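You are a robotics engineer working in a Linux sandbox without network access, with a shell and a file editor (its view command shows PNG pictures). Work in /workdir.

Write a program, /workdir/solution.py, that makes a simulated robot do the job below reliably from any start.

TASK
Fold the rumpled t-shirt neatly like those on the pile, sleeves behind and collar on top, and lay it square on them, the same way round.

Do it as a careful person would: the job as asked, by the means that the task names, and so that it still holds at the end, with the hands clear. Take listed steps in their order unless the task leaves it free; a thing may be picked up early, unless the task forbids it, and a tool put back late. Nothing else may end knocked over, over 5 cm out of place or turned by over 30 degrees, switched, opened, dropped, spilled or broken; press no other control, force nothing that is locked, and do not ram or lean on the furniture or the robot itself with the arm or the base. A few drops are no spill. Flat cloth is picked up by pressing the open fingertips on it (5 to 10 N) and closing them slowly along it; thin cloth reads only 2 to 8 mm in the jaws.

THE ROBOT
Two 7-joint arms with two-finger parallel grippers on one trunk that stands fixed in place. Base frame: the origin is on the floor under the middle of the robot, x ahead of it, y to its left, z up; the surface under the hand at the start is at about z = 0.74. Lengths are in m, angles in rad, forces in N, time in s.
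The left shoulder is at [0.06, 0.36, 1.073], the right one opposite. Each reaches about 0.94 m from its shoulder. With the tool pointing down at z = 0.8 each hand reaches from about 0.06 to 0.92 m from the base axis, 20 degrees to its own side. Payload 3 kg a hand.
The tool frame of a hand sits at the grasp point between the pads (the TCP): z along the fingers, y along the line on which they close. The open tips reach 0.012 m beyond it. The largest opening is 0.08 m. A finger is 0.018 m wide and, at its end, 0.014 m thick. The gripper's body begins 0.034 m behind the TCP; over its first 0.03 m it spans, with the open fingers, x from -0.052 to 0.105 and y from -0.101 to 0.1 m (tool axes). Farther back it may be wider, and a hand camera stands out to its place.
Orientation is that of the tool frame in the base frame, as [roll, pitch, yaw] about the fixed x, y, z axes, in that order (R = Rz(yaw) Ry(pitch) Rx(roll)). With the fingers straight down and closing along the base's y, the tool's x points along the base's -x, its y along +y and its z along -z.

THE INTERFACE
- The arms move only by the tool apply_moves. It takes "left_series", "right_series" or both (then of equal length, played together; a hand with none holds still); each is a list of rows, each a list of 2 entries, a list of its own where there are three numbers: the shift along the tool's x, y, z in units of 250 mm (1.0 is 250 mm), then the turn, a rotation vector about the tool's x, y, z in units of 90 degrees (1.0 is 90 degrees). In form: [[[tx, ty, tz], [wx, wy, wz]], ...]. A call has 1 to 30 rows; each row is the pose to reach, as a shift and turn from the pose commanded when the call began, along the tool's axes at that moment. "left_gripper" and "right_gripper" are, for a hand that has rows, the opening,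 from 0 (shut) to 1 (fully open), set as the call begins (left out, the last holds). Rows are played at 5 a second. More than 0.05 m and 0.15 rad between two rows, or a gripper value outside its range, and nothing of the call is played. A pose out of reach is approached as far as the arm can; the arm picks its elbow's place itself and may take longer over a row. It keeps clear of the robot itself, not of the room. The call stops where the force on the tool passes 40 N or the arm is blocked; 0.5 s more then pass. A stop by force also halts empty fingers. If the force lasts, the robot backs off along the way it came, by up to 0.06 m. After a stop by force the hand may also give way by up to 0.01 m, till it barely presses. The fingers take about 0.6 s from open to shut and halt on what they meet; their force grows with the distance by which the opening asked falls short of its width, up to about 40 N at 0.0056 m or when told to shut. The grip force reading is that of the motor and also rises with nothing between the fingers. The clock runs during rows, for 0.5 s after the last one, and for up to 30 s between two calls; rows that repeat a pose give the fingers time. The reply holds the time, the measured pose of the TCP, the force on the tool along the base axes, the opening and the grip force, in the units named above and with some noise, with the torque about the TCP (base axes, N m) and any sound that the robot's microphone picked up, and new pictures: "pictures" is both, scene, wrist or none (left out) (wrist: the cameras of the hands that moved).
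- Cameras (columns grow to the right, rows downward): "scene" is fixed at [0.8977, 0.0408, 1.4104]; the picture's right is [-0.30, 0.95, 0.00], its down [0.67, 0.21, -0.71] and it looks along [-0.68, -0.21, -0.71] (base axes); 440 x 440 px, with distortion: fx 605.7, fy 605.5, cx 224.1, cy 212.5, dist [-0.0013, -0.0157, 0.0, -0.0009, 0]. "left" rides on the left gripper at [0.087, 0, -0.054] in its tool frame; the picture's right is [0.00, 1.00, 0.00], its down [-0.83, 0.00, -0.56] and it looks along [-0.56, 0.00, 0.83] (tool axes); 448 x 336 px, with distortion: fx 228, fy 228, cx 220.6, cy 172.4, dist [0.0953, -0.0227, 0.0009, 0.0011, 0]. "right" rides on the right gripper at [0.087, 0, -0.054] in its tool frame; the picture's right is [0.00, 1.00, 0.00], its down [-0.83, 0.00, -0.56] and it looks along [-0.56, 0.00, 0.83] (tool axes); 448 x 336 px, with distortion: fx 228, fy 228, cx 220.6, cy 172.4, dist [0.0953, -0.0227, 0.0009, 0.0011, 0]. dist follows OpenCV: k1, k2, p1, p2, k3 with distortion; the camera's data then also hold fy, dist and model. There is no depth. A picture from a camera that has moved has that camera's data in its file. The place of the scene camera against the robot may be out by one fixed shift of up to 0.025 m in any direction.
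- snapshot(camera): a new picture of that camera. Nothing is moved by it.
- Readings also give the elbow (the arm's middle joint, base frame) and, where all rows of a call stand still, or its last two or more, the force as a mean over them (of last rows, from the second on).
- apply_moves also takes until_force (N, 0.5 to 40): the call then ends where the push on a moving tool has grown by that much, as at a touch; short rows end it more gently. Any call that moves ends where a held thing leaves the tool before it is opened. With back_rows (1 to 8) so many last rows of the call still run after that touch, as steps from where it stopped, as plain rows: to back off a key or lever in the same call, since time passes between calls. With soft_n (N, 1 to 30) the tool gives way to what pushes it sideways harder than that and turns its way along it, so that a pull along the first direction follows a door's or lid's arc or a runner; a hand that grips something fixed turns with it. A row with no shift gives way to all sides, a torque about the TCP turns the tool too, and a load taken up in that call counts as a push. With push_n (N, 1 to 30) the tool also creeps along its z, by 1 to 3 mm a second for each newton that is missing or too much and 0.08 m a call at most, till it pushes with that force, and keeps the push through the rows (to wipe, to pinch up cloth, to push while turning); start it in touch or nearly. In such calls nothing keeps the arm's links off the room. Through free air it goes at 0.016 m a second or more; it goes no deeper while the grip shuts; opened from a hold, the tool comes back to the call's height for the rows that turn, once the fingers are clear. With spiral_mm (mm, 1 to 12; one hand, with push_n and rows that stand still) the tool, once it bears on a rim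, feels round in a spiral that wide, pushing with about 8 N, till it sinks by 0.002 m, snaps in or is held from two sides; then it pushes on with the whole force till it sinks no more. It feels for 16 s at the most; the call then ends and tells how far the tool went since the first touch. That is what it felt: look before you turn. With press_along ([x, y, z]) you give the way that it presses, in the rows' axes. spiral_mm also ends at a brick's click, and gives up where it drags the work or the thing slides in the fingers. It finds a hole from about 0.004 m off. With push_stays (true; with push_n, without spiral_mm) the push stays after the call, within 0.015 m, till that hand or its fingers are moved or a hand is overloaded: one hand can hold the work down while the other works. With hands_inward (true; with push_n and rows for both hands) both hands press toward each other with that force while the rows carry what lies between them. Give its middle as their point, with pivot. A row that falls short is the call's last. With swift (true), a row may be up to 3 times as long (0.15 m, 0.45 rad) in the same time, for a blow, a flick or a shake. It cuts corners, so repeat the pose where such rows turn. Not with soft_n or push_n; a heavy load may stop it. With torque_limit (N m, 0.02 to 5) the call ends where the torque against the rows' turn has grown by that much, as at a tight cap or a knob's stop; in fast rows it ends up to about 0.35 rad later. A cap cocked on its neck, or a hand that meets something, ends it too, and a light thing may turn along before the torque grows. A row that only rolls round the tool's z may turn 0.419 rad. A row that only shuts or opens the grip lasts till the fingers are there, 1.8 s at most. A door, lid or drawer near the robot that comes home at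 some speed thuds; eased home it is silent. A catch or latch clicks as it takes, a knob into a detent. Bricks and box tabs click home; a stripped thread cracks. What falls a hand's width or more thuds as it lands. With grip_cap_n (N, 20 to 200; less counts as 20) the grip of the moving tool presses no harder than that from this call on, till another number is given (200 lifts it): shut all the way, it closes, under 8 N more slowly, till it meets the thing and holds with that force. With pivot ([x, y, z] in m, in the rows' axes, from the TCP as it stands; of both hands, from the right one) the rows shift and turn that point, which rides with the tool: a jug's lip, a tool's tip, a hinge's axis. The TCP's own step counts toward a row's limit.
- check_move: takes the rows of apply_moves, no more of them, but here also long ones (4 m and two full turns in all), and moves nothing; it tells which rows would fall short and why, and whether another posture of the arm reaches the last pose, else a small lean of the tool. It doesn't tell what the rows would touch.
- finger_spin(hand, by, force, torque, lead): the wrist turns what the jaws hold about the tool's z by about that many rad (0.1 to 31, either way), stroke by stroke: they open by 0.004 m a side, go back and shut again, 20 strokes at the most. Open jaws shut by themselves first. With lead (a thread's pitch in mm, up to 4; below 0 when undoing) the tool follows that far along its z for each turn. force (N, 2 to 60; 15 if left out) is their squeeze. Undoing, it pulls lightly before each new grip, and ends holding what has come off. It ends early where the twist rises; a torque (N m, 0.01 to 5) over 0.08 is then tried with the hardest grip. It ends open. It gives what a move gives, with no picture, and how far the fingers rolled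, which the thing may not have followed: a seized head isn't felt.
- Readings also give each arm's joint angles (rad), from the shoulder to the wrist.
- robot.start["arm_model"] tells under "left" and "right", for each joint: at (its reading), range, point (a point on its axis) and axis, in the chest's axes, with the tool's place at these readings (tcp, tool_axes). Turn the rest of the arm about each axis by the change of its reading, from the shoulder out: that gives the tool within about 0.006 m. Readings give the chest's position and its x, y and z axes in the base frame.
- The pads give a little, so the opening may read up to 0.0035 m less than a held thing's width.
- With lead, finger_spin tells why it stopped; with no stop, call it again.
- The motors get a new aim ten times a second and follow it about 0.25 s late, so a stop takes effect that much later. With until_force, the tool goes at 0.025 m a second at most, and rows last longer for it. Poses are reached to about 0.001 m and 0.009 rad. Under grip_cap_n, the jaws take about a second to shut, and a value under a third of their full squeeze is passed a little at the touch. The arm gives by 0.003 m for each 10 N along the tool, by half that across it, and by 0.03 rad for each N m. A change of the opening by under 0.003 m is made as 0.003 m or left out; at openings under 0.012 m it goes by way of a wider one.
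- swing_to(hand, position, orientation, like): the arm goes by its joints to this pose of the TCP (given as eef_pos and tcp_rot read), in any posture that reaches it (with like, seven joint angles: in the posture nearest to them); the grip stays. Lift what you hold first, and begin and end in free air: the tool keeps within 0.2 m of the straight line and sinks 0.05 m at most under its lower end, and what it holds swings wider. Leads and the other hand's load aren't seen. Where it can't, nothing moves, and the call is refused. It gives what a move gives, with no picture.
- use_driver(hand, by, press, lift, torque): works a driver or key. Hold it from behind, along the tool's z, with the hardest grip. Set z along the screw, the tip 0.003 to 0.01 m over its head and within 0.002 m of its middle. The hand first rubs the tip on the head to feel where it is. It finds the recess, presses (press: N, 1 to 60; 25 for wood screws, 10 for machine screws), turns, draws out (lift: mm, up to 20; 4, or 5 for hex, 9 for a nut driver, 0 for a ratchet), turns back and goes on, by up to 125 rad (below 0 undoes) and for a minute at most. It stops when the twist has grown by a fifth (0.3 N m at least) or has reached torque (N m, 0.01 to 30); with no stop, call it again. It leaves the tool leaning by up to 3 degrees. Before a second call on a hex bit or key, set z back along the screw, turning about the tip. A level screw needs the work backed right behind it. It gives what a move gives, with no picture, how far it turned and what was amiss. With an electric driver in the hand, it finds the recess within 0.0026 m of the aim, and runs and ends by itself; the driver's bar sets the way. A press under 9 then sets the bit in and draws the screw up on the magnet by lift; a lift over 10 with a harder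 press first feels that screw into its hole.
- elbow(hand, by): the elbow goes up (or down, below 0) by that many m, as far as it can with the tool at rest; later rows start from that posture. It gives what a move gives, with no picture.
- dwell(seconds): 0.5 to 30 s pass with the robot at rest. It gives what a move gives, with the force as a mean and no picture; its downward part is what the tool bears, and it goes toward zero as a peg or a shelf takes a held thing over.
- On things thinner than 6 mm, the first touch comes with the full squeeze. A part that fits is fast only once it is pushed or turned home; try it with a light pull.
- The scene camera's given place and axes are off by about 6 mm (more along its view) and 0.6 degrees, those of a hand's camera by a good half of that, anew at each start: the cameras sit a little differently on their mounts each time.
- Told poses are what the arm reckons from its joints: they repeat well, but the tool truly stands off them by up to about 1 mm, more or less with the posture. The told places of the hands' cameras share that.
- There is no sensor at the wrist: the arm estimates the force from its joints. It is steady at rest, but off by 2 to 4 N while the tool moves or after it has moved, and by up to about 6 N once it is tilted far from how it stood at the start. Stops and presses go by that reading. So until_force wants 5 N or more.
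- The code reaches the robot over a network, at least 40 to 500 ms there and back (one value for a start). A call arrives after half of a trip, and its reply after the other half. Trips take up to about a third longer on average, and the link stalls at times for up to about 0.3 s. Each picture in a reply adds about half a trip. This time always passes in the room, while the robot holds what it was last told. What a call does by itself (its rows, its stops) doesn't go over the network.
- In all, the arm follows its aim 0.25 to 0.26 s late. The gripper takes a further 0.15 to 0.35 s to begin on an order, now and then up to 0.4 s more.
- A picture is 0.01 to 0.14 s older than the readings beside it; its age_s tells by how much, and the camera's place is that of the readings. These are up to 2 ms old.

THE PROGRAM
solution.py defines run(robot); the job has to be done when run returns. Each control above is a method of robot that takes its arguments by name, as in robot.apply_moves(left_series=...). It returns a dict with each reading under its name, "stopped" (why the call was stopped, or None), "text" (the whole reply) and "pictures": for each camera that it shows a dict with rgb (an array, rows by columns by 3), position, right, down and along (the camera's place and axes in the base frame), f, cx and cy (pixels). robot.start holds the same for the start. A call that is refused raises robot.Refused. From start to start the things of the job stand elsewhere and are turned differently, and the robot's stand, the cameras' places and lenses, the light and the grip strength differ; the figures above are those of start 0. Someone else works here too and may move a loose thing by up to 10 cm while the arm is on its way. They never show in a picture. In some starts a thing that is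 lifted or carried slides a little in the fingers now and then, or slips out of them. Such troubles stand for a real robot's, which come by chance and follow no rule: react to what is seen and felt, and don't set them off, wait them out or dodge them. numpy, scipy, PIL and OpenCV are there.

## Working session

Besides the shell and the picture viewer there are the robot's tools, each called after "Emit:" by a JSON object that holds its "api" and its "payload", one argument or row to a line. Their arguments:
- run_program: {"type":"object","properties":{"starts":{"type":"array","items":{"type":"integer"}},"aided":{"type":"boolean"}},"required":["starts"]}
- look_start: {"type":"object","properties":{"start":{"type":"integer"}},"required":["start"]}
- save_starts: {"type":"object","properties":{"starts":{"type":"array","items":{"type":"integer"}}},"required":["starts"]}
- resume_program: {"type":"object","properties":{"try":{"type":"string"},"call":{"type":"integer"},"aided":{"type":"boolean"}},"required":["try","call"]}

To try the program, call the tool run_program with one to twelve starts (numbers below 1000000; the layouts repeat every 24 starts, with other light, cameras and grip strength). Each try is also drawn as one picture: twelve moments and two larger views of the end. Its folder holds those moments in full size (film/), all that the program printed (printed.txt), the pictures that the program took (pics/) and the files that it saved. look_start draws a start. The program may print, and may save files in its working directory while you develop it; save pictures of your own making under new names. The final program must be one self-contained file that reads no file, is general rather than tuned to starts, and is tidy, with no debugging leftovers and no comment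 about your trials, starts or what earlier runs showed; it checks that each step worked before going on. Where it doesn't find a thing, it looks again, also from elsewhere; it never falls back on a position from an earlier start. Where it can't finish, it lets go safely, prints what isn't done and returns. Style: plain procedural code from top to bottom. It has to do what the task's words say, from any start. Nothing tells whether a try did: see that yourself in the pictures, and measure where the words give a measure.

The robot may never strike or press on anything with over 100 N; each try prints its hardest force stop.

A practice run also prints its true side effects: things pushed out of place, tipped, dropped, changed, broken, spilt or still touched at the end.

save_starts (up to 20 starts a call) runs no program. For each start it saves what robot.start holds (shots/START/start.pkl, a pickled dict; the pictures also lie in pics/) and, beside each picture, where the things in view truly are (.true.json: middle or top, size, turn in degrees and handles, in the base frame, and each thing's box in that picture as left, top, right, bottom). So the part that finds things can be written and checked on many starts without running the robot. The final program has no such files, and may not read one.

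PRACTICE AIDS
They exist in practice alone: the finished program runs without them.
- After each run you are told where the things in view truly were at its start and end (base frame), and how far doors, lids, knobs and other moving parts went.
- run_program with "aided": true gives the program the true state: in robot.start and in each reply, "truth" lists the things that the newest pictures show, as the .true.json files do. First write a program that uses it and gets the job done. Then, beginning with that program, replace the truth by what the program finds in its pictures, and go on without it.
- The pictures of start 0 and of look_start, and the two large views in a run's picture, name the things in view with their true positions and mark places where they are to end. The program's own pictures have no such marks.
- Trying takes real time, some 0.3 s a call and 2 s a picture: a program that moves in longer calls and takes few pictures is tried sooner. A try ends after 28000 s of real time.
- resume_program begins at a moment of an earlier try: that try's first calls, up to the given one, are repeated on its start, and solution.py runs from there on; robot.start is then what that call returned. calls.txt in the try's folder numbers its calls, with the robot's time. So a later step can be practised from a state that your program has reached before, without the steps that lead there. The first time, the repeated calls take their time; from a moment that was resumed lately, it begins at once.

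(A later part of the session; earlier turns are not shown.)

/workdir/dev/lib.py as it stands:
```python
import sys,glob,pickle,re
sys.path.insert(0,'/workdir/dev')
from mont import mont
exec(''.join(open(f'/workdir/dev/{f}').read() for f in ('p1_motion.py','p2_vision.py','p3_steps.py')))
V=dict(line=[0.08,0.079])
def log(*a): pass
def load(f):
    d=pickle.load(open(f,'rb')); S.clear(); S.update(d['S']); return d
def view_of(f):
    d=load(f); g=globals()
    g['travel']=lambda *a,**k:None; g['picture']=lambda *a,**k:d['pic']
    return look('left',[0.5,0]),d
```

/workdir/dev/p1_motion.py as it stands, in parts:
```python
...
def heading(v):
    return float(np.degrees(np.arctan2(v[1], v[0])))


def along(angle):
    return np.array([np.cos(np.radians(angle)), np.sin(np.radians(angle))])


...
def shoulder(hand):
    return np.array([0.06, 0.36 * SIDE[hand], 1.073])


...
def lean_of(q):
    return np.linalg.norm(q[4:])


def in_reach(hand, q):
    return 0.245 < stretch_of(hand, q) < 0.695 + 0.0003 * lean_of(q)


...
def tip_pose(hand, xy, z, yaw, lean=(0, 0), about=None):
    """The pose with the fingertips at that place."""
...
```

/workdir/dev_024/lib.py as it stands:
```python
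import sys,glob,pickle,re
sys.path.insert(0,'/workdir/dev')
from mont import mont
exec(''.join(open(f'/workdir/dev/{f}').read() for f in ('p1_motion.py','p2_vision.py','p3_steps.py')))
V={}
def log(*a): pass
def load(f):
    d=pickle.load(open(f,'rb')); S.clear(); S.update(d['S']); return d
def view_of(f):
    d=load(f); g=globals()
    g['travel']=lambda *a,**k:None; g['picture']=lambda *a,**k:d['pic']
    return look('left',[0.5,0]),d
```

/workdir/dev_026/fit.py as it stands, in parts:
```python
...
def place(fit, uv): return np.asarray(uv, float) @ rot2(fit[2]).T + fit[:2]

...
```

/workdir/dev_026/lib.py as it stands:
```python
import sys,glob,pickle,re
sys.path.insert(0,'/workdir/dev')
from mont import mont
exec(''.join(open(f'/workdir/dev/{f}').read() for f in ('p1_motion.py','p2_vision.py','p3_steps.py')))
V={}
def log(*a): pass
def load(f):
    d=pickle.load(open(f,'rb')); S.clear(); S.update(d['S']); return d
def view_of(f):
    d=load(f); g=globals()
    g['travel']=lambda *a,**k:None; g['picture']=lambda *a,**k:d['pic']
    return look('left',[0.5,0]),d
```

```bash
cd /workdir; cat tmp/t8.py; cat dev/endshow.py; cat dev/show.py; cat dev/seq.sh; diff dev_026/p3_steps.py dev/p3_steps.py | head -150
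```

```text
exec(open('/workdir/dev/lib.py').read())
PILES={0:(.487,-.442),1:(.587,-.442),3:(.487,-.342),4:(.437,-.242),5:(.537,-.292),6:(.537,-.192),11:(.437,-.192),13:(.587,-.342),14:(.537,-.392),17:(.437,-.492),18:(.637,-.392)}
for k,p in PILES.items():
    pile=np.array([p[0]+.1145,p[1],0]); outward=34*along(heading(pile[:2]-shoulder('left')[:2])-90)
    out=[]
    for ul in (.035,.042):
        Q=[(v,tip_pose('left',place(pile,[ul,v]),.798+.205,-90,outward)) for v in np.arange(.004,.16,.002)]
        out.append([next((round(v,3) for v,q in Q if in_reach('left',q) and lean_of(q)<l),None) for l in (40,48,55,64)])
    print(k,p,*[[float(x) if x else x for x in o] for o in out])
import sys,glob,pickle,re
args=sys.argv[1:]; sys.argv=['x']
exec(open('/workdir/dev/show.py').read().split("if __name__")[0])
exec(open('/workdir/dev/p3_steps.py').read())
ims=[]
def corners(d):
    for t in d['truth'] or []:
        if 'folded' not in t['name'] and 'shirt' in t['name']:
            return t
for run in args[0].split(','):
  for dd in sorted(glob.glob(f'/workdir/runs/{run}_*'),key=lambda d:int(re.findall(r'\d+',d.split('start')[-1])[0])):
    for f in sorted(glob.glob(dd+'/*_end_*.pkl')):
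        d=pickle.load(open(f,'rb')); S.update(d['S']); pf=pile_frame()
        top=map_of(d['pic'],S['pile']['top']+0.015)
        k=3; c=to_px(S['pile']['middle']).astype(int)
        im=cv2.resize(top[c[1]-75:c[1]+75,c[0]-72:c[0]+72],None,fx=k,fy=k,interpolation=cv2.INTER_CUBIC)
        im=np.clip(im*(235/max(np.percentile(im,85),60)),0,255).astype(np.uint8)[:,:,::-1].copy()
        P=lambda xy:((to_px(xy)-c+[72,75]+0.5)*k).astype(np.int32)
        cv2.polylines(im,[P(place(pf,[[-.0945,0],[.0945,0],[.0945,FOLDED],[-.0945,FOLDED]]))],True,(0,0,255),1)
        cv2.putText(im,dd.split('/')[-1].replace('start',''),(2,22),0,0.8,(0,0,255),2)
        ims.append(cv2.resize(im,None,fx=int(args[2])/450,fy=int(args[2])/450,interpolation=cv2.INTER_AREA))
        if len(args)>3:
            for g in sorted(glob.glob(dd+'/*.pkl')):
                if re.search('hang|end',g):
                    t=corners(pickle.load(open(g,'rb')))
                    if t:
                        key=[k for k in t if 'corner' in k][0]
                        pts=np.array(t[key]); print(g.split('runs/')[1][:-4],[(*np.round(unplace(pf,p[:2])*1000).astype(int).tolist(),int(p[2]*1000)) for p in pts])
            print('   ',[l.strip()[-130:] for l in open(dd+'/log.txt') if l.startswith('strip')][-1:])
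mont(ims,'/workdir/tmp/m.png',int(args[1]),int(args[2]))
import sys, glob, re
exec(''.join(open(f'/workdir/dev/{f}').read() for f in ('p1_motion.py','p2_vision.py')))
import pickle
sys.path.insert(0,'/workdir/dev'); from mont import mont
def tile(f, size=(0.56,0.64), px=200, z=None, marks=False):
    d=pickle.load(open(f,'rb')); pic=d['pic']; st=d['S']; name=f.split('/')[-1][:-4]
    if re.search('pinch|over|hang|down|raw',name): 
        im=cv2.resize(pic['rgb'],(int(px*size[1]/size[0]),px),interpolation=cv2.INTER_AREA)
    else:
        onpile=re.search('end|pile',name)
        top=map_of(pic, z or (0.81 if onpile else 0.744))
        c=st['pile']['middle'] if onpile and 'pile' in st else place(st['bench'],[0,0.22]) if 'bench' in st else np.array([0.55,-0.3])
        u=to_px(c).astype(int)+200; top=np.pad(top,((200,200),(200,200),(0,0))); a,b=int(size[0]/RES/2),int(size[1]/RES/2)
        im=cv2.resize(top[u[1]-a:u[1]+a,u[0]-b:u[0]+b],(int(px*size[1]/size[0]),px),interpolation=cv2.INTER_AREA if px<2*a else cv2.INTER_CUBIC)
    im=np.clip(im*(200/max(np.percentile(im,80),60)),0,255).astype(np.uint8)[:,:,::-1].copy()
    cv2.putText(im,f.split('start')[-1].split('/')[0]+' '+name,(2,12),0,0.42,(0,0,255),1)
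    return im
if __name__=='__main__':
    run,pat,cols,px=sys.argv[1],sys.argv[2],int(sys.argv[3]),int(sys.argv[4])
    size=tuple(map(float,sys.argv[6].split(','))) if len(sys.argv)>6 else (0.56,0.64)
    dirs=[glob.glob(f'/workdir/runs/{run}_start{s}')[0] for s in sys.argv[5].split(',')] if len(sys.argv)>5 and sys.argv[5] else sorted(glob.glob(f'/workdir/runs/{run}_*'),key=lambda d:int(re.findall(r'\d+',d.split('start')[-1])[0]))
    ims=[]
    for d in dirs:
        fs=[f for f in sorted(glob.glob(d+'/*.pkl')) if re.search(pat,f.split('/')[-1])]
        row=[tile(f,size,px) for f in fs]
        if cols>0:
            while len(row)%cols: row.append(np.zeros_like(row[0]))
        ims+=row
    mont(ims,'/workdir/tmp/m.png',abs(cols),px)
for d in $(ls -d runs/$1_* | sort -t t -k3 -n); do echo "${d##*start}: $(grep '^==\|^TROUB\|^length\|^FATAL\|^Trace\|^REFUS' $d/log.txt | sed 's/== //; s/length //; s/TROUBLE \(.\{0,22\}\).*/T(\1)/; s/REFUSED.*/REFUSED/' | tr '\n' ' ') $(grep -c SHORT $d/log.txt)S"; done
115a116
>     S["pile"]["covered"] = True
239,240c240
<     if not all(holds(hand) for hand in HANDS):
<         raise Trouble("the shirt slipped")
---
>     check_hold(HANDS)
252,253c252
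<         if not holds(hand):
<             raise Trouble("the shirt slipped")
---
>         check_hold([hand])
270,271c269,272
<     chest = raster(place(fit["frame"], [[-0.07, 0.06], [0.07, 0.06], [0.07, 0.2], [-0.07, 0.2]])) & raster(view["outline"])
<     return (view["printed"] & chest).sum() > 0.1 * chest.sum() + 20
---
>     """Whether the chest shows print; with the collar towards the robot, the top may be folded over and does not count."""
>     v = 0.06 if abs(fit["frame"][2]) < 130 else 0.16
>     chest = raster(place(fit["frame"], [[-0.07, v], [0.07, v], [0.07, 0.21], [-0.07, 0.21]])) & raster(view["outline"])
>     return (view["printed"] & chest).sum() > 0.02 * chest.sum() + 20
311,312c312,315
<     for name in sorted(lays, key=lambda name: name in done[-1:]) if fit["sure"] and face_up and not stuck else ():
<         left, right = spots.get((name, "left")), spots.get((name, "right"))
---
>     second = done[-1:] if face_up else ["shoulders"]
>     for name in sorted(lays, key=lambda name: name in second) if fit["sure"] and not stuck else ():
>         # A shirt that lies face down with its hem far off is turned over by the same move.
>         left, right = (spots.get((name, hand if face_up else OTHER[hand])) for hand in HANDS)
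358c361
<     return np.interp(v, [0.04, 0.41], [0.082, 0.078])
---
>     return np.interp(v, [0.04, 0.41], V["line"])
425,431d427
<     # The hands pinch well inside the edges, where they hold the folded sides shut, and lean apart to make room.
<     spots = {"left": 0.035, "right": -0.035}
< 
<     def pair(frame, v, z, left_lean, right_lean):
<         leans = {"left": left_lean, "right": right_lean * along(frame[2])}
<         return {hand: tip_pose(hand, place(frame, [spots[hand], v]), z, frame[2] - 90 * SIDE[hand], leans[hand]) for hand in HANDS}
< 
432a429,435
>     apart = -26 * along(frame[2])
> 
>     # The hands pinch well inside the edges, where they hold the folded sides shut, and lean apart to make room.
>     def pair(frame, v, z, left_lean, right_lean=22):
>         left = tip_pose("left", place(frame, [0.04, v]), z, frame[2] - 90, left_lean)
>         left[3] -= V["tw"] * max(0, lean_of(left) - 34)        # keeps the pinched fold level when the hand leans far
>         return {"left": left, "right": tip_pose("right", place(frame, [-0.03, v]), z, frame[2] + 90, right_lean * along(frame[2]))}
436c439
<         poses = ((v, pair(pile, v, top + 0.205, outward, 0)["left"]) for v in np.arange(0.004, 0.14, 0.002))
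---
>         poses = ((v, pair(pile, v, top + 0.205, outward)["left"]) for v in np.arange(0.004, 0.14, 0.002))
439,446c442,444
<     if farthest(45) > 0.02:
<         spots = {hand: u + 0.008 for hand, u in spots.items()}
<         pile[:2] = place(pile, [0.005, 0])
<     first = farthest(V["lean"])
<     last = FOLDED - 0.02 + max(0, first - 0.04) * 0.7
<     log("first", first)  #DEV
<     pinch(pair(frame, fold, S["table"], -V["ll"] * along(frame[2]), 27), V["mid"], 0.02)
<     through([pair(frame, fold - on, S["table"] + up, -V["ll"] * along(frame[2]), 27)
---
>     first, last = farthest(55), FOLDED - 0.02
>     pinch(pair(frame, fold, S["table"], apart, 27), V["mid"], 0.02)
>     through([pair(frame, fold - on, S["table"] + up, apart, 27)
448,452c446,464
<     through([pair(pile, first + 0.004, top + 0.25, outward, 22)], step=0.025, hold=3)
<     if not all(holds(hand) for hand in HANDS):
<         raise Trouble("the shirt slipped")
<     path = ((first, 0.205, outward), ((first + last) / 2, 0.107, outward), (last - 0.017, 0.036, level), (last, 0.02, level))
<     through([pair(pile, v, top + up, lean, 22) for v, up, lean in path], step=0.025)
---
>     check_hold(HANDS)
>     S["pile"]["covered"] = True
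>     if first < 0.04:
>         through([pair(pile, first + 0.004, top + 0.25, outward)], step=0.025, hold=3)
>         check_hold(HANDS)
>         path = [(first, 0.205, outward)]
>     else:
>         # The left arm is too short for the far edge, so a swing sends the hanging ends ahead of the hands.
>         first, last, path = farthest(V["lean"]), last - 0.006, []
>         swung = {hand: [q + [*(-back * along(pile[2])), up, 0, 0, 0]
>                         for back, up in ((0.12, 0.055), (0.06, 0.05), (0, 0.045), (0, -0.015), (0.015, -0.04))]
>                  for hand, q in pair(pile, first, top + 0.205, outward).items()}
>         move({hand: rows[0] for hand, rows in swung.items()}, step=0.025, hold=5)
>         check_hold(HANDS)
>         if not play({hand: rows[1:] for hand, rows in swung.items()}, swift=True):
>             raise Trouble("the swing was stopped")
>     log("first", first)  #DEV
>     path += [((first + last) / 2, 0.107, outward), (last - 0.017, 0.036, level), (last, 0.02, level)]
>     through([pair(pile, v, top + up, lean) for v, up, lean in path], step=0.025)
456,457c468,479
< def on_pile():
<     """The outline of the heap, and how far the top print lies off its proper place (u, v) and how much of it shows."""
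---
> def creased_area(pic, z, outline, off):
>     """How much of the folded shirt's plain top, outside the collar and the print, shows the shading of creases."""
>     top = map_of(pic, z)
>     collar = place(pile_frame(), off + [[-0.072, -0.05], [0.072, -0.05], [0.072, 0.045], [0, 0.075], [-0.072, 0.045]])
>     plain = (shrunk(raster(outline) & dyed(top), 0.008) & ~raster(collar)).astype(np.float32)
>     shade = top[..., 1:].astype(np.float32).sum(-1) * plain
>     fine, broad = (cv2.GaussianBlur(shade, (0, 0), s) / (cv2.GaussianBlur(plain, (0, 0), s) + 1e-6) for s in (1, 4))
>     return (plain * (abs(fine - broad) > 0.05 * broad)).sum() * RES ** 2
> 
> 
> def lies_square():
>     """Whether the shirt lies smooth and square on the pile, with its print over the print below."""
459,483c481,488
<     uv = unplace(pile_frame(), pile_shape(pic, pile["top"] + 0.015)["outline"])
<     seen = pile_shape(pic, pile["top"] + 0.028)
<     off = np.diff(unplace(pile_frame(), [pile["printed"], seen["printed"]]), axis=0)[0] + [0, 0.02]
<     log("end uv", np.round(uv.min(0), 3), np.round(uv.max(0), 3), "print off", np.round(off, 3), round(seen["print_area"] / pile["print_area"], 2))  #DEV
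<     return uv, off, seen["print_area"] / pile["print_area"]
< 
< 
< def draw_forward(off):
<     """Pinches the folded shirt under the collar and draws it forward to the pile's far edge."""
<     pile = pile_frame()
<     pinch({"right": tip_pose("right", place(pile, [off[0], off[1] + V["pv"]]), S["pile"]["top"] + 0.012, pile[2] + 90)}, V["po"], 0.03)
<     here = at("right")
<     there = here + [*(along(pile[2]) * (off[1] + 0.004)), 0, 0, 0, 0]
<     move({"right": [raised(here, 0.008), raised(there, 0.008), raised(there, 0.001)]}, step=0.012)
<     let_go(["right"], V["po"] + 0.008)
< 
< 
< def squared_up():
<     """Whether the shirt lies neatly on the pile, once it has been drawn forward if it fell short."""
<     uv, off, shown = on_pile()
<     if 0.013 < off[1] < 0.08 and abs(off[0]) < 0.02:
<         draw_forward(off)
<         uv, off, shown = on_pile()
<     return (abs(uv[:, 0]).max() < 0.11 and uv[:, 1].min() > -0.022 and uv[:, 1].max() < FOLDED + 0.022
<             and abs(off[0]) < 0.02 and abs(off[1]) < 0.018 and shown > 0.85)
---
>     z = pile["top"] + 0.02
>     outline, seen = pile_shape(pic, z)["outline"], pile_shape(pic, z + 0.008)
>     uv = unplace(pile_frame(), outline)
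>     off = unplace(pile_frame(), seen["printed"]) - unplace(pile_frame(), pile["printed"]) + [0, 0.02]
>     shown, creased = seen["print_area"] / pile["print_area"], creased_area(pic, z, outline, off)
>     log("end uv", np.round(uv.min(0), 3), np.round(uv.max(0), 3), "print off", np.round(off, 3), round(shown, 2), "creased", round(creased / RES ** 2))  #DEV
>     return (abs(uv[:, 0]).max() < 0.11 and np.ptp(uv[:, 0]) < 0.208 and -0.015 < uv[:, 1].min() and abs(uv[:, 1].max() - FOLDED) < 0.016
>             and abs(off[0]) < 0.017 and abs(off[1]) < 0.02 and shown > 0.875 and creased < 0.0017)
488a494
>     travel({"left": parking("left"), "right": above_things("right")})
492a499
>         check_hold(["right"])
494a502
>     pile["covered"] = False
510a519
>     """Spreads, folds and piles the shirt; it begins again where a step fails or the result is not neat."""
```

```bash
cd /workdir; cat > tmp/t9.py <<'E'
exec(open('/workdir/dev/lib.py').read())
PILES={0:(.487,-.442),1:(.587,-.442),3:(.487,-.342),4:(.437,-.242),5:(.537,-.292),6:(.537,-.192),11:(.437,-.192),13:(.587,-.342),14:(.537,-.392),17:(.437,-.492),18:(.637,-.392)}
for k,p in PILES.items():
    pile=np.array([p[0]+.1145,p[1],0]); outward=34*along(heading(pile[:2]-shoulder('left')[:2])-90)
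    out=[]
    for ul in (.035,.045,.06,.07):
        Q=[(v,tip_pose('left',place(pile,[ul,v]),.798+.205,-90,outward)) for v in np.arange(.004,.16,.002)]
        out.append([next((round(v,3) for v,q in Q if in_reach('left',q) and lean_of(q)<l),None) for l in (48,55,68)])
    print(k,p,*[[float(x) if x else x for x in o] for o in out])
E
python3 tmp/t9.py; python3 dev/endshow.py 024,026,027,033 8 240; for r in 026 027 033; do for d in runs/${r}_*; do echo $d $(grep -h '^first\|^end uv\|^variant' $d/log.txt | tr '\n' ' '); done; done
```

```text
0 (0.487, -0.442) [0.018, 0.004, 0.004] [0.004, 0.004, 0.004] [0.004, 0.004, 0.004] [0.004, 0.004, 0.004]
1 (0.587, -0.442) [0.12, 0.102, 0.086] [0.104, 0.088, 0.072] [0.084, 0.068, 0.052] [0.07, 0.056, 0.04]
3 (0.487, -0.342) [0.004, 0.004, 0.004] [0.004, 0.004, 0.004] [0.004, 0.004, 0.004] [0.004, 0.004, 0.004]
4 (0.437, -0.242) [0.004, 0.004, 0.004] [0.004, 0.004, 0.004] [0.004, 0.004, 0.004] [0.004, 0.004, 0.004]
5 (0.537, -0.292) [0.004, 0.004, 0.004] [0.004, 0.004, 0.004] [0.004, 0.004, 0.004] [0.004, 0.004, 0.004]
6 (0.537, -0.192) [0.004, 0.004, 0.004] [0.004, 0.004, 0.004] [0.004, 0.004, 0.004] [0.004, 0.004, 0.004]
11 (0.437, -0.192) [0.004, 0.004, 0.004] [0.004, 0.004, 0.004] [0.004, 0.004, 0.004] [0.004, 0.004, 0.004]
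13 (0.587, -0.342) [0.004, 0.004, 0.004] [0.004, 0.004, 0.004] [0.004, 0.004, 0.004] [0.004, 0.004, 0.004]
14 (0.537, -0.392) [0.004, 0.004, 0.004] [0.004, 0.004, 0.004] [0.004, 0.004, 0.004] [0.004, 0.004, 0.004]
17 (0.437, -0.492) [0.05, 0.032, 0.012] [0.032, 0.014, 0.004] [0.008, 0.004, 0.004] [0.004, 0.004, 0.004]
18 (0.637, -0.392) [0.102, 0.088, 0.072] [0.09, 0.076, 0.06] [0.074, 0.06, 0.044] [0.062, 0.048, 0.034]
runs/026_start114 variant {'lean': 56, 'll': 26, 'mid': 0.07, 'pv': 0.06, 'po': 0.035, 'limit': 380, 'shots': 1} first 0.07200000000000001 end uv [-0.089 0.023] [0.105 0.265] print off [0.006 0.041] 0.89 end uv [-0.085 0.005] [0.099 0.251] print off [ 0.01 -0.003] 0.78
runs/026_start71 variant {'lean': 68, 'll': 19, 'mid': 0.07, 'pv': 0.09, 'po': 0.035, 'limit': 380, 'shots': 1}
runs/026_start72 variant {'lean': 68, 'll': 19, 'mid': 0.06, 'pv': 0.06, 'po': 0.035, 'limit': 380, 'shots': 1}
runs/026_start73 variant {'lean': 68, 'll': 26, 'mid': 0.06, 'pv': 0.06, 'po': 0.035, 'limit': 380, 'shots': 1} first 0.064 end uv [-0.093 0.022] [0.107 0.251] print off [-0.003 0.032] 0.91 end uv [-0.086 0.01 ] [0.103 0.238] print off [ 0.001 -0.001] 0.83
runs/026_start74 variant {'lean': 56, 'll': 26, 'mid': 0.06, 'pv': 0.06, 'po': 0.035, 'limit': 380, 'shots': 1} first 0.09000000000000001 end uv [-0.099 0.02 ] [0.094 0.276] print off [-0.004 0.051] 0.88 end uv [-0.099 0.002] [0.094 0.248] print off [ 0.003 -0.006] 0.75
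runs/026_start78 variant {'lean': 68, 'll': 19, 'mid': 0.06, 'pv': 0.06, 'po': 0.035, 'limit': 380, 'shots': 1, 'back': 1, 'redo': 1} first 0.004 end uv [-0.099 0.005] [0.089 0.225] print off [ 0.008 -0.005] 0.95
runs/026_start81 variant {'lean': 68, 'll': 19, 'mid': 0.07, 'pv': 0.06, 'po': 0.035, 'limit': 380, 'shots': 1, 'back': 1, 'redo': 1}
runs/026_start89 variant {'lean': 68, 'll': 19, 'mid': 0.07, 'pv': 0.06, 'po': 0.035, 'limit': 380, 'shots': 1} first 0.004 end uv [-0.093 0.003] [0.108 0.23 ] print off [-0.005 0.008] 0.92
runs/026_start90 variant {'lean': 68, 'll': 26, 'mid': 0.06, 'pv': 0.09, 'po': 0.035, 'limit': 380, 'shots': 1} first 0.057999999999999996 end uv [-0.084 0.017] [0.117 0.246] print off [0.014 0.025] 0.9 end uv [-0.085 0.007] [0.115 0.229] print off [0.019 0.001] 0.83
runs/026_start95 variant {'lean': 62, 'll': 26, 'mid': 0.06, 'pv': 0.09, 'po': 0.035, 'limit': 380, 'shots': 1}
runs/026_start97 variant {'lean': 56, 'll': 19, 'mid': 0.07, 'pv': 0.09, 'po': 0.035, 'limit': 380, 'shots': 1} first 0.082 end uv [-0.1 0.015] [0.086 0.273] print off [0.004 0.053] 0.88 end uv [-0.098 -0.001] [0.094 0.259] print off [0.012 0.002] 0.81
runs/026_start98 variant {'lean': 56, 'll': 26, 'mid': 0.07, 'pv': 0.06, 'po': 0.035, 'limit': 380, 'shots': 1} first 0.09000000000000001 end uv [-0.098 0.019] [0.099 0.268] print off [-0.009 0.049] 0.89 end uv [-0.093 0.012] [0.1 0.252] print off [-0.005 0.003] 0.7
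runs/027_start73 variant {'lean': 68, 'll': 19, 'mid': 0.07, 'pv': 0.09, 'po': 0.035, 'limit': 380, 'shots': 1} first 0.04000000000000001 end uv [-0.094 0.018] [0.109 0.231] print off [0.001 0.011] 0.93
runs/033_start102 variant {'lean': 64, 'mid': 0.07, 'tw': 0.8, 'line': [0.08, 0.079], 'limit': 430, 'shots': 0}
runs/033_start113 variant {'lean': 64, 'mid': 0.07, 'tw': 0.8, 'line': [0.08, 0.079], 'limit': 430, 'shots': 0} first 0.030000000000000002 end uv [-0.094 0.01 ] [0.09 0.23] print off [0.002 0.012] 0.86 creased 460
runs/033_start119 variant {'lean': 64, 'mid': 0.06, 'tw': 0.8, 'line': [0.08, 0.079], 'limit': 430, 'shots': 0} first 0.094 end uv [-0.097 0.021] [0.093 0.241] print off [-0.02 0.001] 0.77 creased 1008
runs/033_start121 variant {'lean': 64, 'mid': 0.06, 'tw': 0.8, 'line': [0.08, 0.079], 'limit': 430, 'shots': 0} first 0.08800000000000001 end uv [-0.105 0.019] [0.083 0.231] print off [-0.002 0.004] 0.78 creased 347 first 0.08800000000000001 end uv [-0.104 0.015] [0.099 0.231] print off [0.012 0.001] 0.78 creased 385
runs/033_start122 variant {'lean': 64, 'mid': 0.07, 'tw': 0.8, 'line': [0.08, 0.079], 'limit': 430, 'shots': 0} first 0.08600000000000001 end uv [-0.09 0.011] [0.104 0.237] print off [0.021 0.004] 0.87 creased 525
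runs/033_start138 variant {'lean': 64, 'mid': 0.07, 'tw': 0.8, 'line': [0.08, 0.079], 'limit': 430, 'shots': 0} first 0.07600000000000001 end uv [-0.091 0.023] [0.083 0.233] print off [-0.005 0.007] 0.87 creased 720
runs/033_start143 variant {'lean': 64, 'mid': 0.07, 'tw': 0.8, 'line': [0.08, 0.079], 'limit': 430, 'shots': 0} first 0.08 end uv [-0.087 0.027] [0.101 0.231] print off [0.013 0.008] 0.89 creased 205
runs/033_start145 variant {'lean': 64, 'mid': 0.07, 'tw': 0, 'line': [0.08, 0.079], 'limit': 430, 'shots': 0} first 0.08800000000000001 end uv [-0.086 0.019] [0.09 0.223] print off [-0.001 0.001] 0.89 creased 159
runs/033_start146 variant {'lean': 64, 'mid': 0.06, 'tw': 0, 'line': [0.08, 0.079], 'limit': 430, 'shots': 0} first 0.08800000000000001 end uv [-0.1 0.012] [0.084 0.241] print off [0.005 0.001] 0.81 creased 631
runs/033_start162 variant {'lean': 64, 'mid': 0.06, 'tw': 0, 'line': [0.08, 0.079], 'limit': 430, 'shots': 0}
runs/033_start85 variant {'lean': 64, 'mid': 0.06, 'tw': 0.8, 'line': [0.08, 0.079], 'limit': 430, 'shots': 0} first 0.004 end uv [-0.088 0.003] [0.098 0.227] print off [0.012 0.006] 0.89 creased 459
runs/033_start96 variant {'lean': 64, 'mid': 0.06, 'tw': 0.8, 'line': [0.08, 0.079], 'limit': 430, 'shots': 0} first 0.004 end uv [-0.097 0.017] [0.091 0.228] print off [-0.002 0.013] 0.89 creased 129
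```

View /workdir/tmp/m.png

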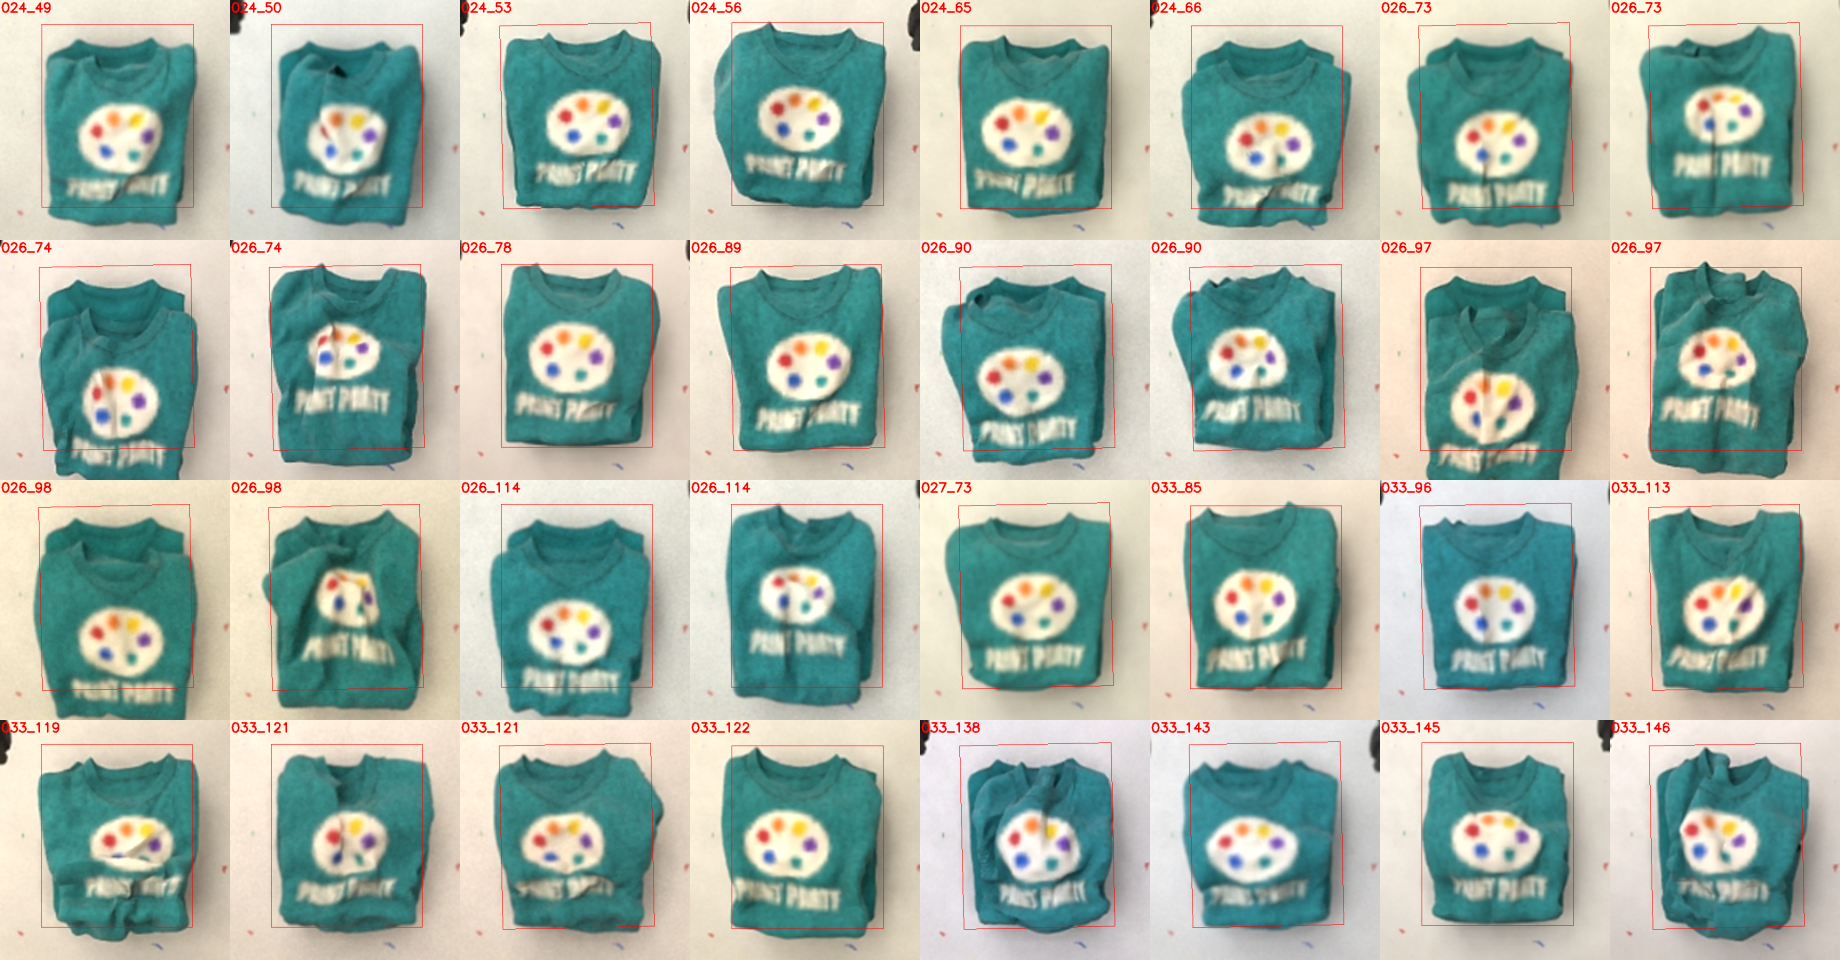

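```bash
cd /workdir; for d in 033_start85 033_start96 026_start78 027_start73; do echo == $d; grep '^table\|^strip' runs/$d/log.txt | cut -c1-150; grep -A14 'pic .*_pile_r' runs/$d/log.txt | tail -15 | sed 's/ j\[[^]]*\]//g' | cut -c1-260; done; ls runs/027_start73 runs/026_start78
```

```text
== 033_start85
table 0.7412 near 0.3679999999999999 bench [ 0.82326505  0.13907534 16.        ]
strip [0.82, 0.086, 10.935] neck off 0.007 misfit 0.0022 v [-0.     0.434] print at [0.004 0.141] 1.08 [[-81, -81, -80, -79, -78, -77, -77, -79, -79, 
#104 pic 13_pile_r
pile {'middle': [0.587, -0.34], 'angle': 0.0, 'width': 0.18, 'length': 0.218, 'printed': [0.5484, -0.3387], 'print_area': 0.0123, 'top': 0.798}
#105 swing_all<pinch t=269.2/3155 | r [0.606, 0.009, 0.951] [101, 27, 5] F[-0.7, -1.6, -1.3] w=0.08 g=0.0
#106 swing_all<pinch t=271.9/3159 | l [0.591, 0.089, 0.952] [-79, -25, -5] F[0.0, 1.6, -0.5] w=0.08 g=0.1
#107 through<pinch t=273.3/3161 | r [0.605, 0.009, 0.842] [101, 27, 5] F[-0.6, -0.5, -1.2] w=0.08 g=0.0 | l [0.591, 0.088, 0.841] [-79, -26, -5] F[-2.2, -0.2, -0.8] w=0.08 g=0.1
#108 pinch<lay_on_pile t=275.8/3165 | l [0.59, 0.088, 0.842] [-79, -26, -5] F[-2.9, -0.1, 0.4] w=0.08 g=0.0 | r [0.605, 0.009, 0.842] [101, 26, 5] F[-1.6, -0.6, -1.1] w=0.08 g=0.0
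#109 through<pinch t=277.4/3172 | r [0.607, 0.0, 0.77] [101, 26, 5] F[-0.6, -1.1, -0.5] w=0.0602 g=0.1 | l [0.589, 0.096, 0.77] [-79, -26, -5] F[-0.6, -0.7, -0.8] w=0.0598 g=0.1
#110 press<pinch t=279.2/3187 | r [0.606, 0.006, 0.759] [101, 26, 5] F[0.1, -4.1, 3.1] w=0.0602 g=0.1 | l [0.59, 0.091, 0.759] [-79, -26, -5] F[-2.3, 2.0, 6.4] w=0.0598 g=0.1
#111 press<pinch t=281.0/3207 | r [0.606, 0.006, 0.759] [101, 26, 5] F[1.3, -4.6, 5.3] w=0.0602 g=0.1
#112 shut<pinch t=286.9/3282 | r [0.606, 0.007, 0.759] [101, 27, 5] F[-1.9, -2.2, 6.8] w=0.0067 g=18.4 | l [0.591, 0.09, 0.759] [-79, -26, -5] F[-0.7, 1.1, 7.0] w=0.0074 g=18.3
#113 through<lay_on_pile t=291.2/3346 | l [0.708, 0.112, 1.072] [-79, -26, -5] F[-1.1, -0.8, -1.8] w=0.0074 g=18.5 | r [0.724, 0.032, 1.073] [101, 26, 5] F[-1.8, -0.2, -1.4] w=0.0067 g=18.3
#114 through<lay_on_pile t=295.9/3391 | l [0.695, -0.293, 1.052] [-99, -33, -31] F[-4.6, -2.0, 0.2] w=0.007 g=17.9 | r [0.701, -0.374, 1.056] [90, 22, 0] F[-1.0, -0.6, -1.6] w=0.0064 g=17.9
first 0.004
#115 through<lay_on_pile t=299.4/3443 | l [0.5, -0.295, 0.828] [-90, -26, 0] F[2.2, -0.8, 4.3] w=0.0074 g=18.6 | r [0.499, -0.376, 0.828] [90, 22, 0] F[1.5, 0.2, 1.5] w=0.0067 g=18.4
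#116 let_go<lay_on_pile t=303.0/3492 | l [0.498, -0.295, 0.925] [-90, -26, 0] F[-2.2, 0.0, -0.7] w=0.0365 g=0.1 | r [0.499, -0.376, 0.926] [90, 22, 0] F[-0.9, -0.6, -1.9] w=0.0358 g=0.0
== 033_start96
table 0.7417 near 0.2659999999999999 bench [ 0.78026505  0.13907534 16.        ]
strip [0.78, 0.12, 16.113] neck off 0.005 misfit 0.0019 v [0.002 0.435] print at [-0.     0.141] 1.17 [[-84, -84, -83, -83, -82, -82, -82, -82, -82, -
#131 pic 15_pile_r
pile {'middle': [0.4812, -0.444], 'angle': 1.1935, 'width': 0.1779, 'length': 0.2157, 'printed': [0.4453, -0.4413], 'print_area': 0.0106, 'top': 0.7991}
#132 swing_all<pinch t=356.2/3518 | l [0.552, 0.101, 0.952] [-74, -25, -7] F[0.0, 1.3, -0.3] w=0.0799 g=0.1
#133 swing_all<pinch t=359.3/3521 | r [0.574, 0.024, 0.952] [106, 26, 7] F[-0.5, -0.5, -0.8] w=0.0801 g=0.0
#134 through<pinch t=361.0/3523 | l [0.551, 0.102, 0.842] [-74, -25, -7] F[-0.4, -0.1, -0.7] w=0.0799 g=0.1 | r [0.573, 0.024, 0.842] [106, 26, 8] F[-0.4, 1.4, -0.6] w=0.0801 g=0.0
#135 pinch<lay_on_pile t=363.9/3527 | l [0.551, 0.101, 0.842] [-74, -25, -7] F[-1.1, -0.5, -0.4] w=0.0799 g=0.2 | r [0.574, 0.024, 0.842] [106, 26, 8] F[-2.1, 0.0, -1.3] w=0.0801 g=0.0
#136 through<pinch t=365.6/3534 | l [0.549, 0.11, 0.77] [-74, -25, -7] F[0.2, 0.6, 0.7] w=0.0598 g=0.1 | r [0.576, 0.016, 0.77] [106, 26, 8] F[-1.7, 0.7, 0.4] w=0.06 g=0.1
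#137 press<pinch t=367.8/3553 | l [0.55, 0.106, 0.761] [-74, -25, -7] F[-0.2, 1.1, 1.6] w=0.0598 g=0.0 | r [0.574, 0.021, 0.759] [106, 26, 8] F[-1.2, -1.2, 4.2] w=0.06 g=0.1
#138 press<pinch t=369.9/3576 | l [0.55, 0.105, 0.759] [-74, -25, -7] F[-1.0, 1.7, 7.2] w=0.0598 g=0.1 | r [0.574, 0.022, 0.759] [106, 26, 8] F[-1.1, -2.1, 8.1] w=0.06 g=0.0
#139 shut<pinch t=376.0/3659 | l [0.55, 0.103, 0.759] [-74, -25, -7] F[-0.1, 0.8, 7.5] w=0.0073 g=25.2 | r [0.574, 0.022, 0.759] [106, 26, 7] F[-2.0, 2.6, 6.6] w=0.0063 g=16.2
#140 through<lay_on_pile t=380.5/3752 | l [0.668, 0.135, 1.073] [-74, -25, -7] F[-0.1, 0.2, -1.0] w=0.007 g=23.3 | r [0.69, 0.056, 1.073] [106, 26, 8] F[-1.5, 1.6, -1.1] w=0.0061 g=15.8
#141 through<lay_on_pile t=386.3/3815 | l [0.589, -0.394, 1.052] [-102, -41, -28] F[0.0, 1.8, 0.3] w=0.0068 g=22.7 | r [0.597, -0.477, 1.055] [91, 22, 1] F[-1.6, 0.9, 0.0] w=0.0061 g=15.8
first 0.004
#142 through<lay_on_pile t=389.9/3869 | l [0.394, -0.4, 0.829] [-89, -26, -1] F[3.5, -0.6, 5.8] w=0.007 g=23.8 | r [0.396, -0.481, 0.827] [91, 22, 1] F[1.6, 0.9, 2.2] w=0.0065 g=16.5
#143 let_go<lay_on_pile t=393.7/3925 | l [0.393, -0.4, 0.926] [-89, -26, 0] F[0.6, 1.3, -1.0] w=0.0359 g=0.2 | r [0.396, -0.481, 0.926] [91, 22, 1] F[-1.9, 0.6, -0.5] w=0.0364 g=0.1
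== 026_start78
table 0.7414999999999999 near 0.32199999999999995 bench [ 0.78026505  0.26907534 16.        ]
strip [0.778, 0.254, 19.441] neck off 0.003 misfit 0.0029 v [0.    0.432] print at [0.004 0.135] 1.19 [[-84, -84, -82, -80, -79, -79, -80, -80, -80, -
#134 pinch<lay_on_pile t=363.8/3469 | l [0.552, 0.218, 0.843] [-71, -18, -6] F[-0.3, -1.2, 1.0] w=0.0799 g=0.0 | r [0.578, 0.143, 0.843] [109, 25, 9] F[-0.6, -3.3, 1.1] w=0.0799 g=0.0
#135 through<pinch t=365.0/3475 | r [0.581, 0.134, 0.77] [109, 25, 9] F[-3.1, -2.1, 1.0] w=0.0601 g=0.1 | l [0.55, 0.225, 0.771] [-71, -18, -6] F[0.1, -1.6, 1.0] w=0.0601 g=0.0
#136 press<pinch t=367.0/3498 | r [0.58, 0.139, 0.761] [109, 25, 9] F[0.6, -2.7, 3.8] w=0.0601 g=0.0 | l [0.551, 0.22, 0.757] [-71, -18, -6] F[-1.7, 0.1, 4.2] w=0.0601 g=0.0
#137 press<pinch t=369.0/3523 | r [0.58, 0.139, 0.76] [109, 25, 9] F[1.1, -3.2, 6.5] w=0.0601 g=0.1 | l [0.552, 0.22, 0.757] [-71, -18, -6] F[-1.1, -1.2, 7.3] w=0.0601 g=0.1
#138 shut<pinch t=375.1/3607 | r [0.579, 0.14, 0.76] [109, 26, 9] F[-2.7, -1.2, 7.2] w=0.0076 g=10.6 | l [0.552, 0.22, 0.757] [-71, -18, -7] F[-2.2, -1.3, 7.7] w=0.005 g=5.1
#139 through<lay_on_pile t=379.7/3666 | l [0.666, 0.259, 1.074] [-71, -18, -6] F[-1.5, -1.7, -0.1] w=0.005 g=3.9 | r [0.69, 0.184, 1.072] [110, 32, 2] F[-1.6, -1.5, -0.2] w=0.0073 g=10.1
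#140 through<lay_on_pile t=384.5/3724 | l [0.647, -0.149, 1.056] [-90, -23, -25] F[-0.8, -1.3, -1.2] w=0.0046 g=4.7 | r [0.652, -0.228, 1.055] [90, 22, 0] F[-0.7, -0.5, 1.0] w=0.0069 g=8.8
#141 through<lay_on_pile t=388.1/3775 | l [0.45, -0.149, 0.828] [-90, -26, 0] F[-0.9, -1.8, 0.9] w=0.0046 g=5.0 | r [0.452, -0.228, 0.828] [90, 22, 0] F[3.1, -0.1, 7.0] w=0.0079 g=12.0
#142 let_go<lay_on_pile t=392.3/3884 | l [0.451, -0.149, 0.928] [-90, -26, 0] F[0.9, -0.7, 0.5] w=0.0356 g=0.0 | r [0.451, -0.228, 0.926] [90, 22, 0] F[-1.7, -2.3, 0.4] w=0.0356 g=0.0
--
#161 pic 17_pile_r
#162 travel<look t=446.9/4350 | r [0.36, -0.421, 1.139] [45, 0, 0] F[0.6, -1.8, 0.8] w=0.0799 g=0.0 | l [0.487, 0.171, 1.219] [0, 0, 20] F[0.3, -0.4, 0.2] w=0.0799 g=0.1
#163 pic 18_laid_l
#164 _run_code t=450.5/4355 | l [0.361, 0.57, 1.139] [-45, 0, 0] F[0.4, -1.5, 1.6] w=0.0799 g=0.1
#165 _run_code t=451.7/4356 | r [0.361, -0.421, 1.139] [45, 0, 0] F[-2.1, 0.4, 1.0] w=0.0799 g=0.0
== 027_start73
#1 pic 01_pile_r
pile {'middle': [0.5814, -0.4402], 'angle': 1.1935, 'width': 0.1778, 'length': 0.2153, 'printed': [0.5446, -0.4384], 'print_area': 0.0118, 'top': 0.7983}
first 0.04000000000000001
#2 swing_all<pinch t=270.7/3 | l [0.589, 0.136, 0.952] [-79, -25, -5] F[0.9, -0.2, 1.7] w=0.08 g=0.1
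#3 swing_all<pinch t=273.6/6 | r [0.608, 0.036, 0.952] [101, 26, 5] F[-0.8, -2.1, -2.0] w=0.0798 g=0.0
#4 through<pinch t=275.8/8 | l [0.59, 0.135, 0.842] [-79, -26, -5] F[0.9, 0.7, 1.1] w=0.08 g=0.0 | r [0.608, 0.036, 0.842] [100, 27, 5] F[-0.7, -0.2, -1.0] w=0.0798 g=0.2
#5 pinch<lay_far t=278.4/9 | l [0.59, 0.134, 0.842] [-79, -26, -5] F[2.0, 1.0, 0.8] w=0.08 g=0.0 | r [0.608, 0.036, 0.842] [100, 27, 5] F[-1.1, -0.2, -0.5] w=0.0798 g=0.0
#6 through<pinch t=280.1/14 | l [0.587, 0.142, 0.771] [-79, -26, -5] F[0.7, 0.8, 0.8] w=0.0599 g=0.0 | r [0.609, 0.028, 0.77] [101, 27, 5] F[-0.4, -0.5, -0.4] w=0.0598 g=0.0
#7 press<pinch t=282.0/24 | l [0.588, 0.138, 0.761] [-79, -26, -5] F[0.9, 1.4, 1.5] w=0.0599 g=0.1 | r [0.609, 0.033, 0.759] [100, 27, 5] F[-0.5, -3.9, 7.3] w=0.0598 g=0.0
#8 press<pinch t=284.1/36 | l [0.589, 0.136, 0.758] [-79, -26, -5] F[-1.1, 3.7, 8.9] w=0.0599 g=0.0
#9 shut<pinch t=290.1/84 | l [0.589, 0.136, 0.758] [-79, -26, -4] F[-0.5, 1.0, 7.1] w=0.006 g=11.4 | r [0.609, 0.034, 0.76] [100, 27, 5] F[2.1, 0.1, 7.8] w=0.0068 g=12.6
#10 through<lay_far t=294.6/127 | l [0.706, 0.158, 1.074] [-79, -25, -5] F[1.6, 0.0, 0.7] w=0.0051 g=26.9 | r [0.727, 0.06, 1.072] [100, 26, 5] F[1.6, -0.9, -1.8] w=0.0064 g=11.3
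#11 through<lay_far t=300.4/174 | l [0.653, -0.364, 1.05] [-89, -50, -40] F[2.2, -0.5, 1.0] w=0.0049 g=27.3 | r [0.662, -0.466, 1.059] [91, 22, 1] F[0.6, 0.8, -0.9] w=0.0064 g=11.3
#12 through<lay_far t=304.0/211 | l [0.495, -0.372, 0.827] [-88, -26, -1] F[4.3, -0.9, 4.1] w=0.0047 g=26.7 | r [0.495, -0.471, 0.831] [91, 22, 1] F[0.8, -0.9, 0.9] w=0.0065 g=10.8
#13 let_go<lay_far t=311.2/276 | l [0.494, -0.372, 0.925] [-88, -26, -1] F[1.2, 0.0, 0.4] w=0.0357 g=0.0 | r [0.497, -0.47, 0.93] [91, 21, 1] F[-0.2, -1.2, -1.6] w=0.0365 g=0.1
runs/026_start78:
01_survey_r.pkl
02_pile_r.pkl
03_laid_l.pkl
04_line_r.pkl
05_line_l.pkl
06_line_r.pkl
07_line_l.pkl
08_line_r.pkl
09_laid_l.pkl
10_line_r.pkl
11_laid_l.pkl
12_laid_l.pkl
13_side_l.pkl
14_side_l.pkl
15_pile_r.pkl
16_end_r.pkl
17_pile_r.pkl
18_laid_l.pkl
calls.txt
film
film.png
log.txt
pics
printed.txt
solution.py

runs/027_start73:
01_pile_r.pkl
02_end_r.pkl
calls.txt
film
film.png
log.txt
pics
printed.txt
solution.py
```

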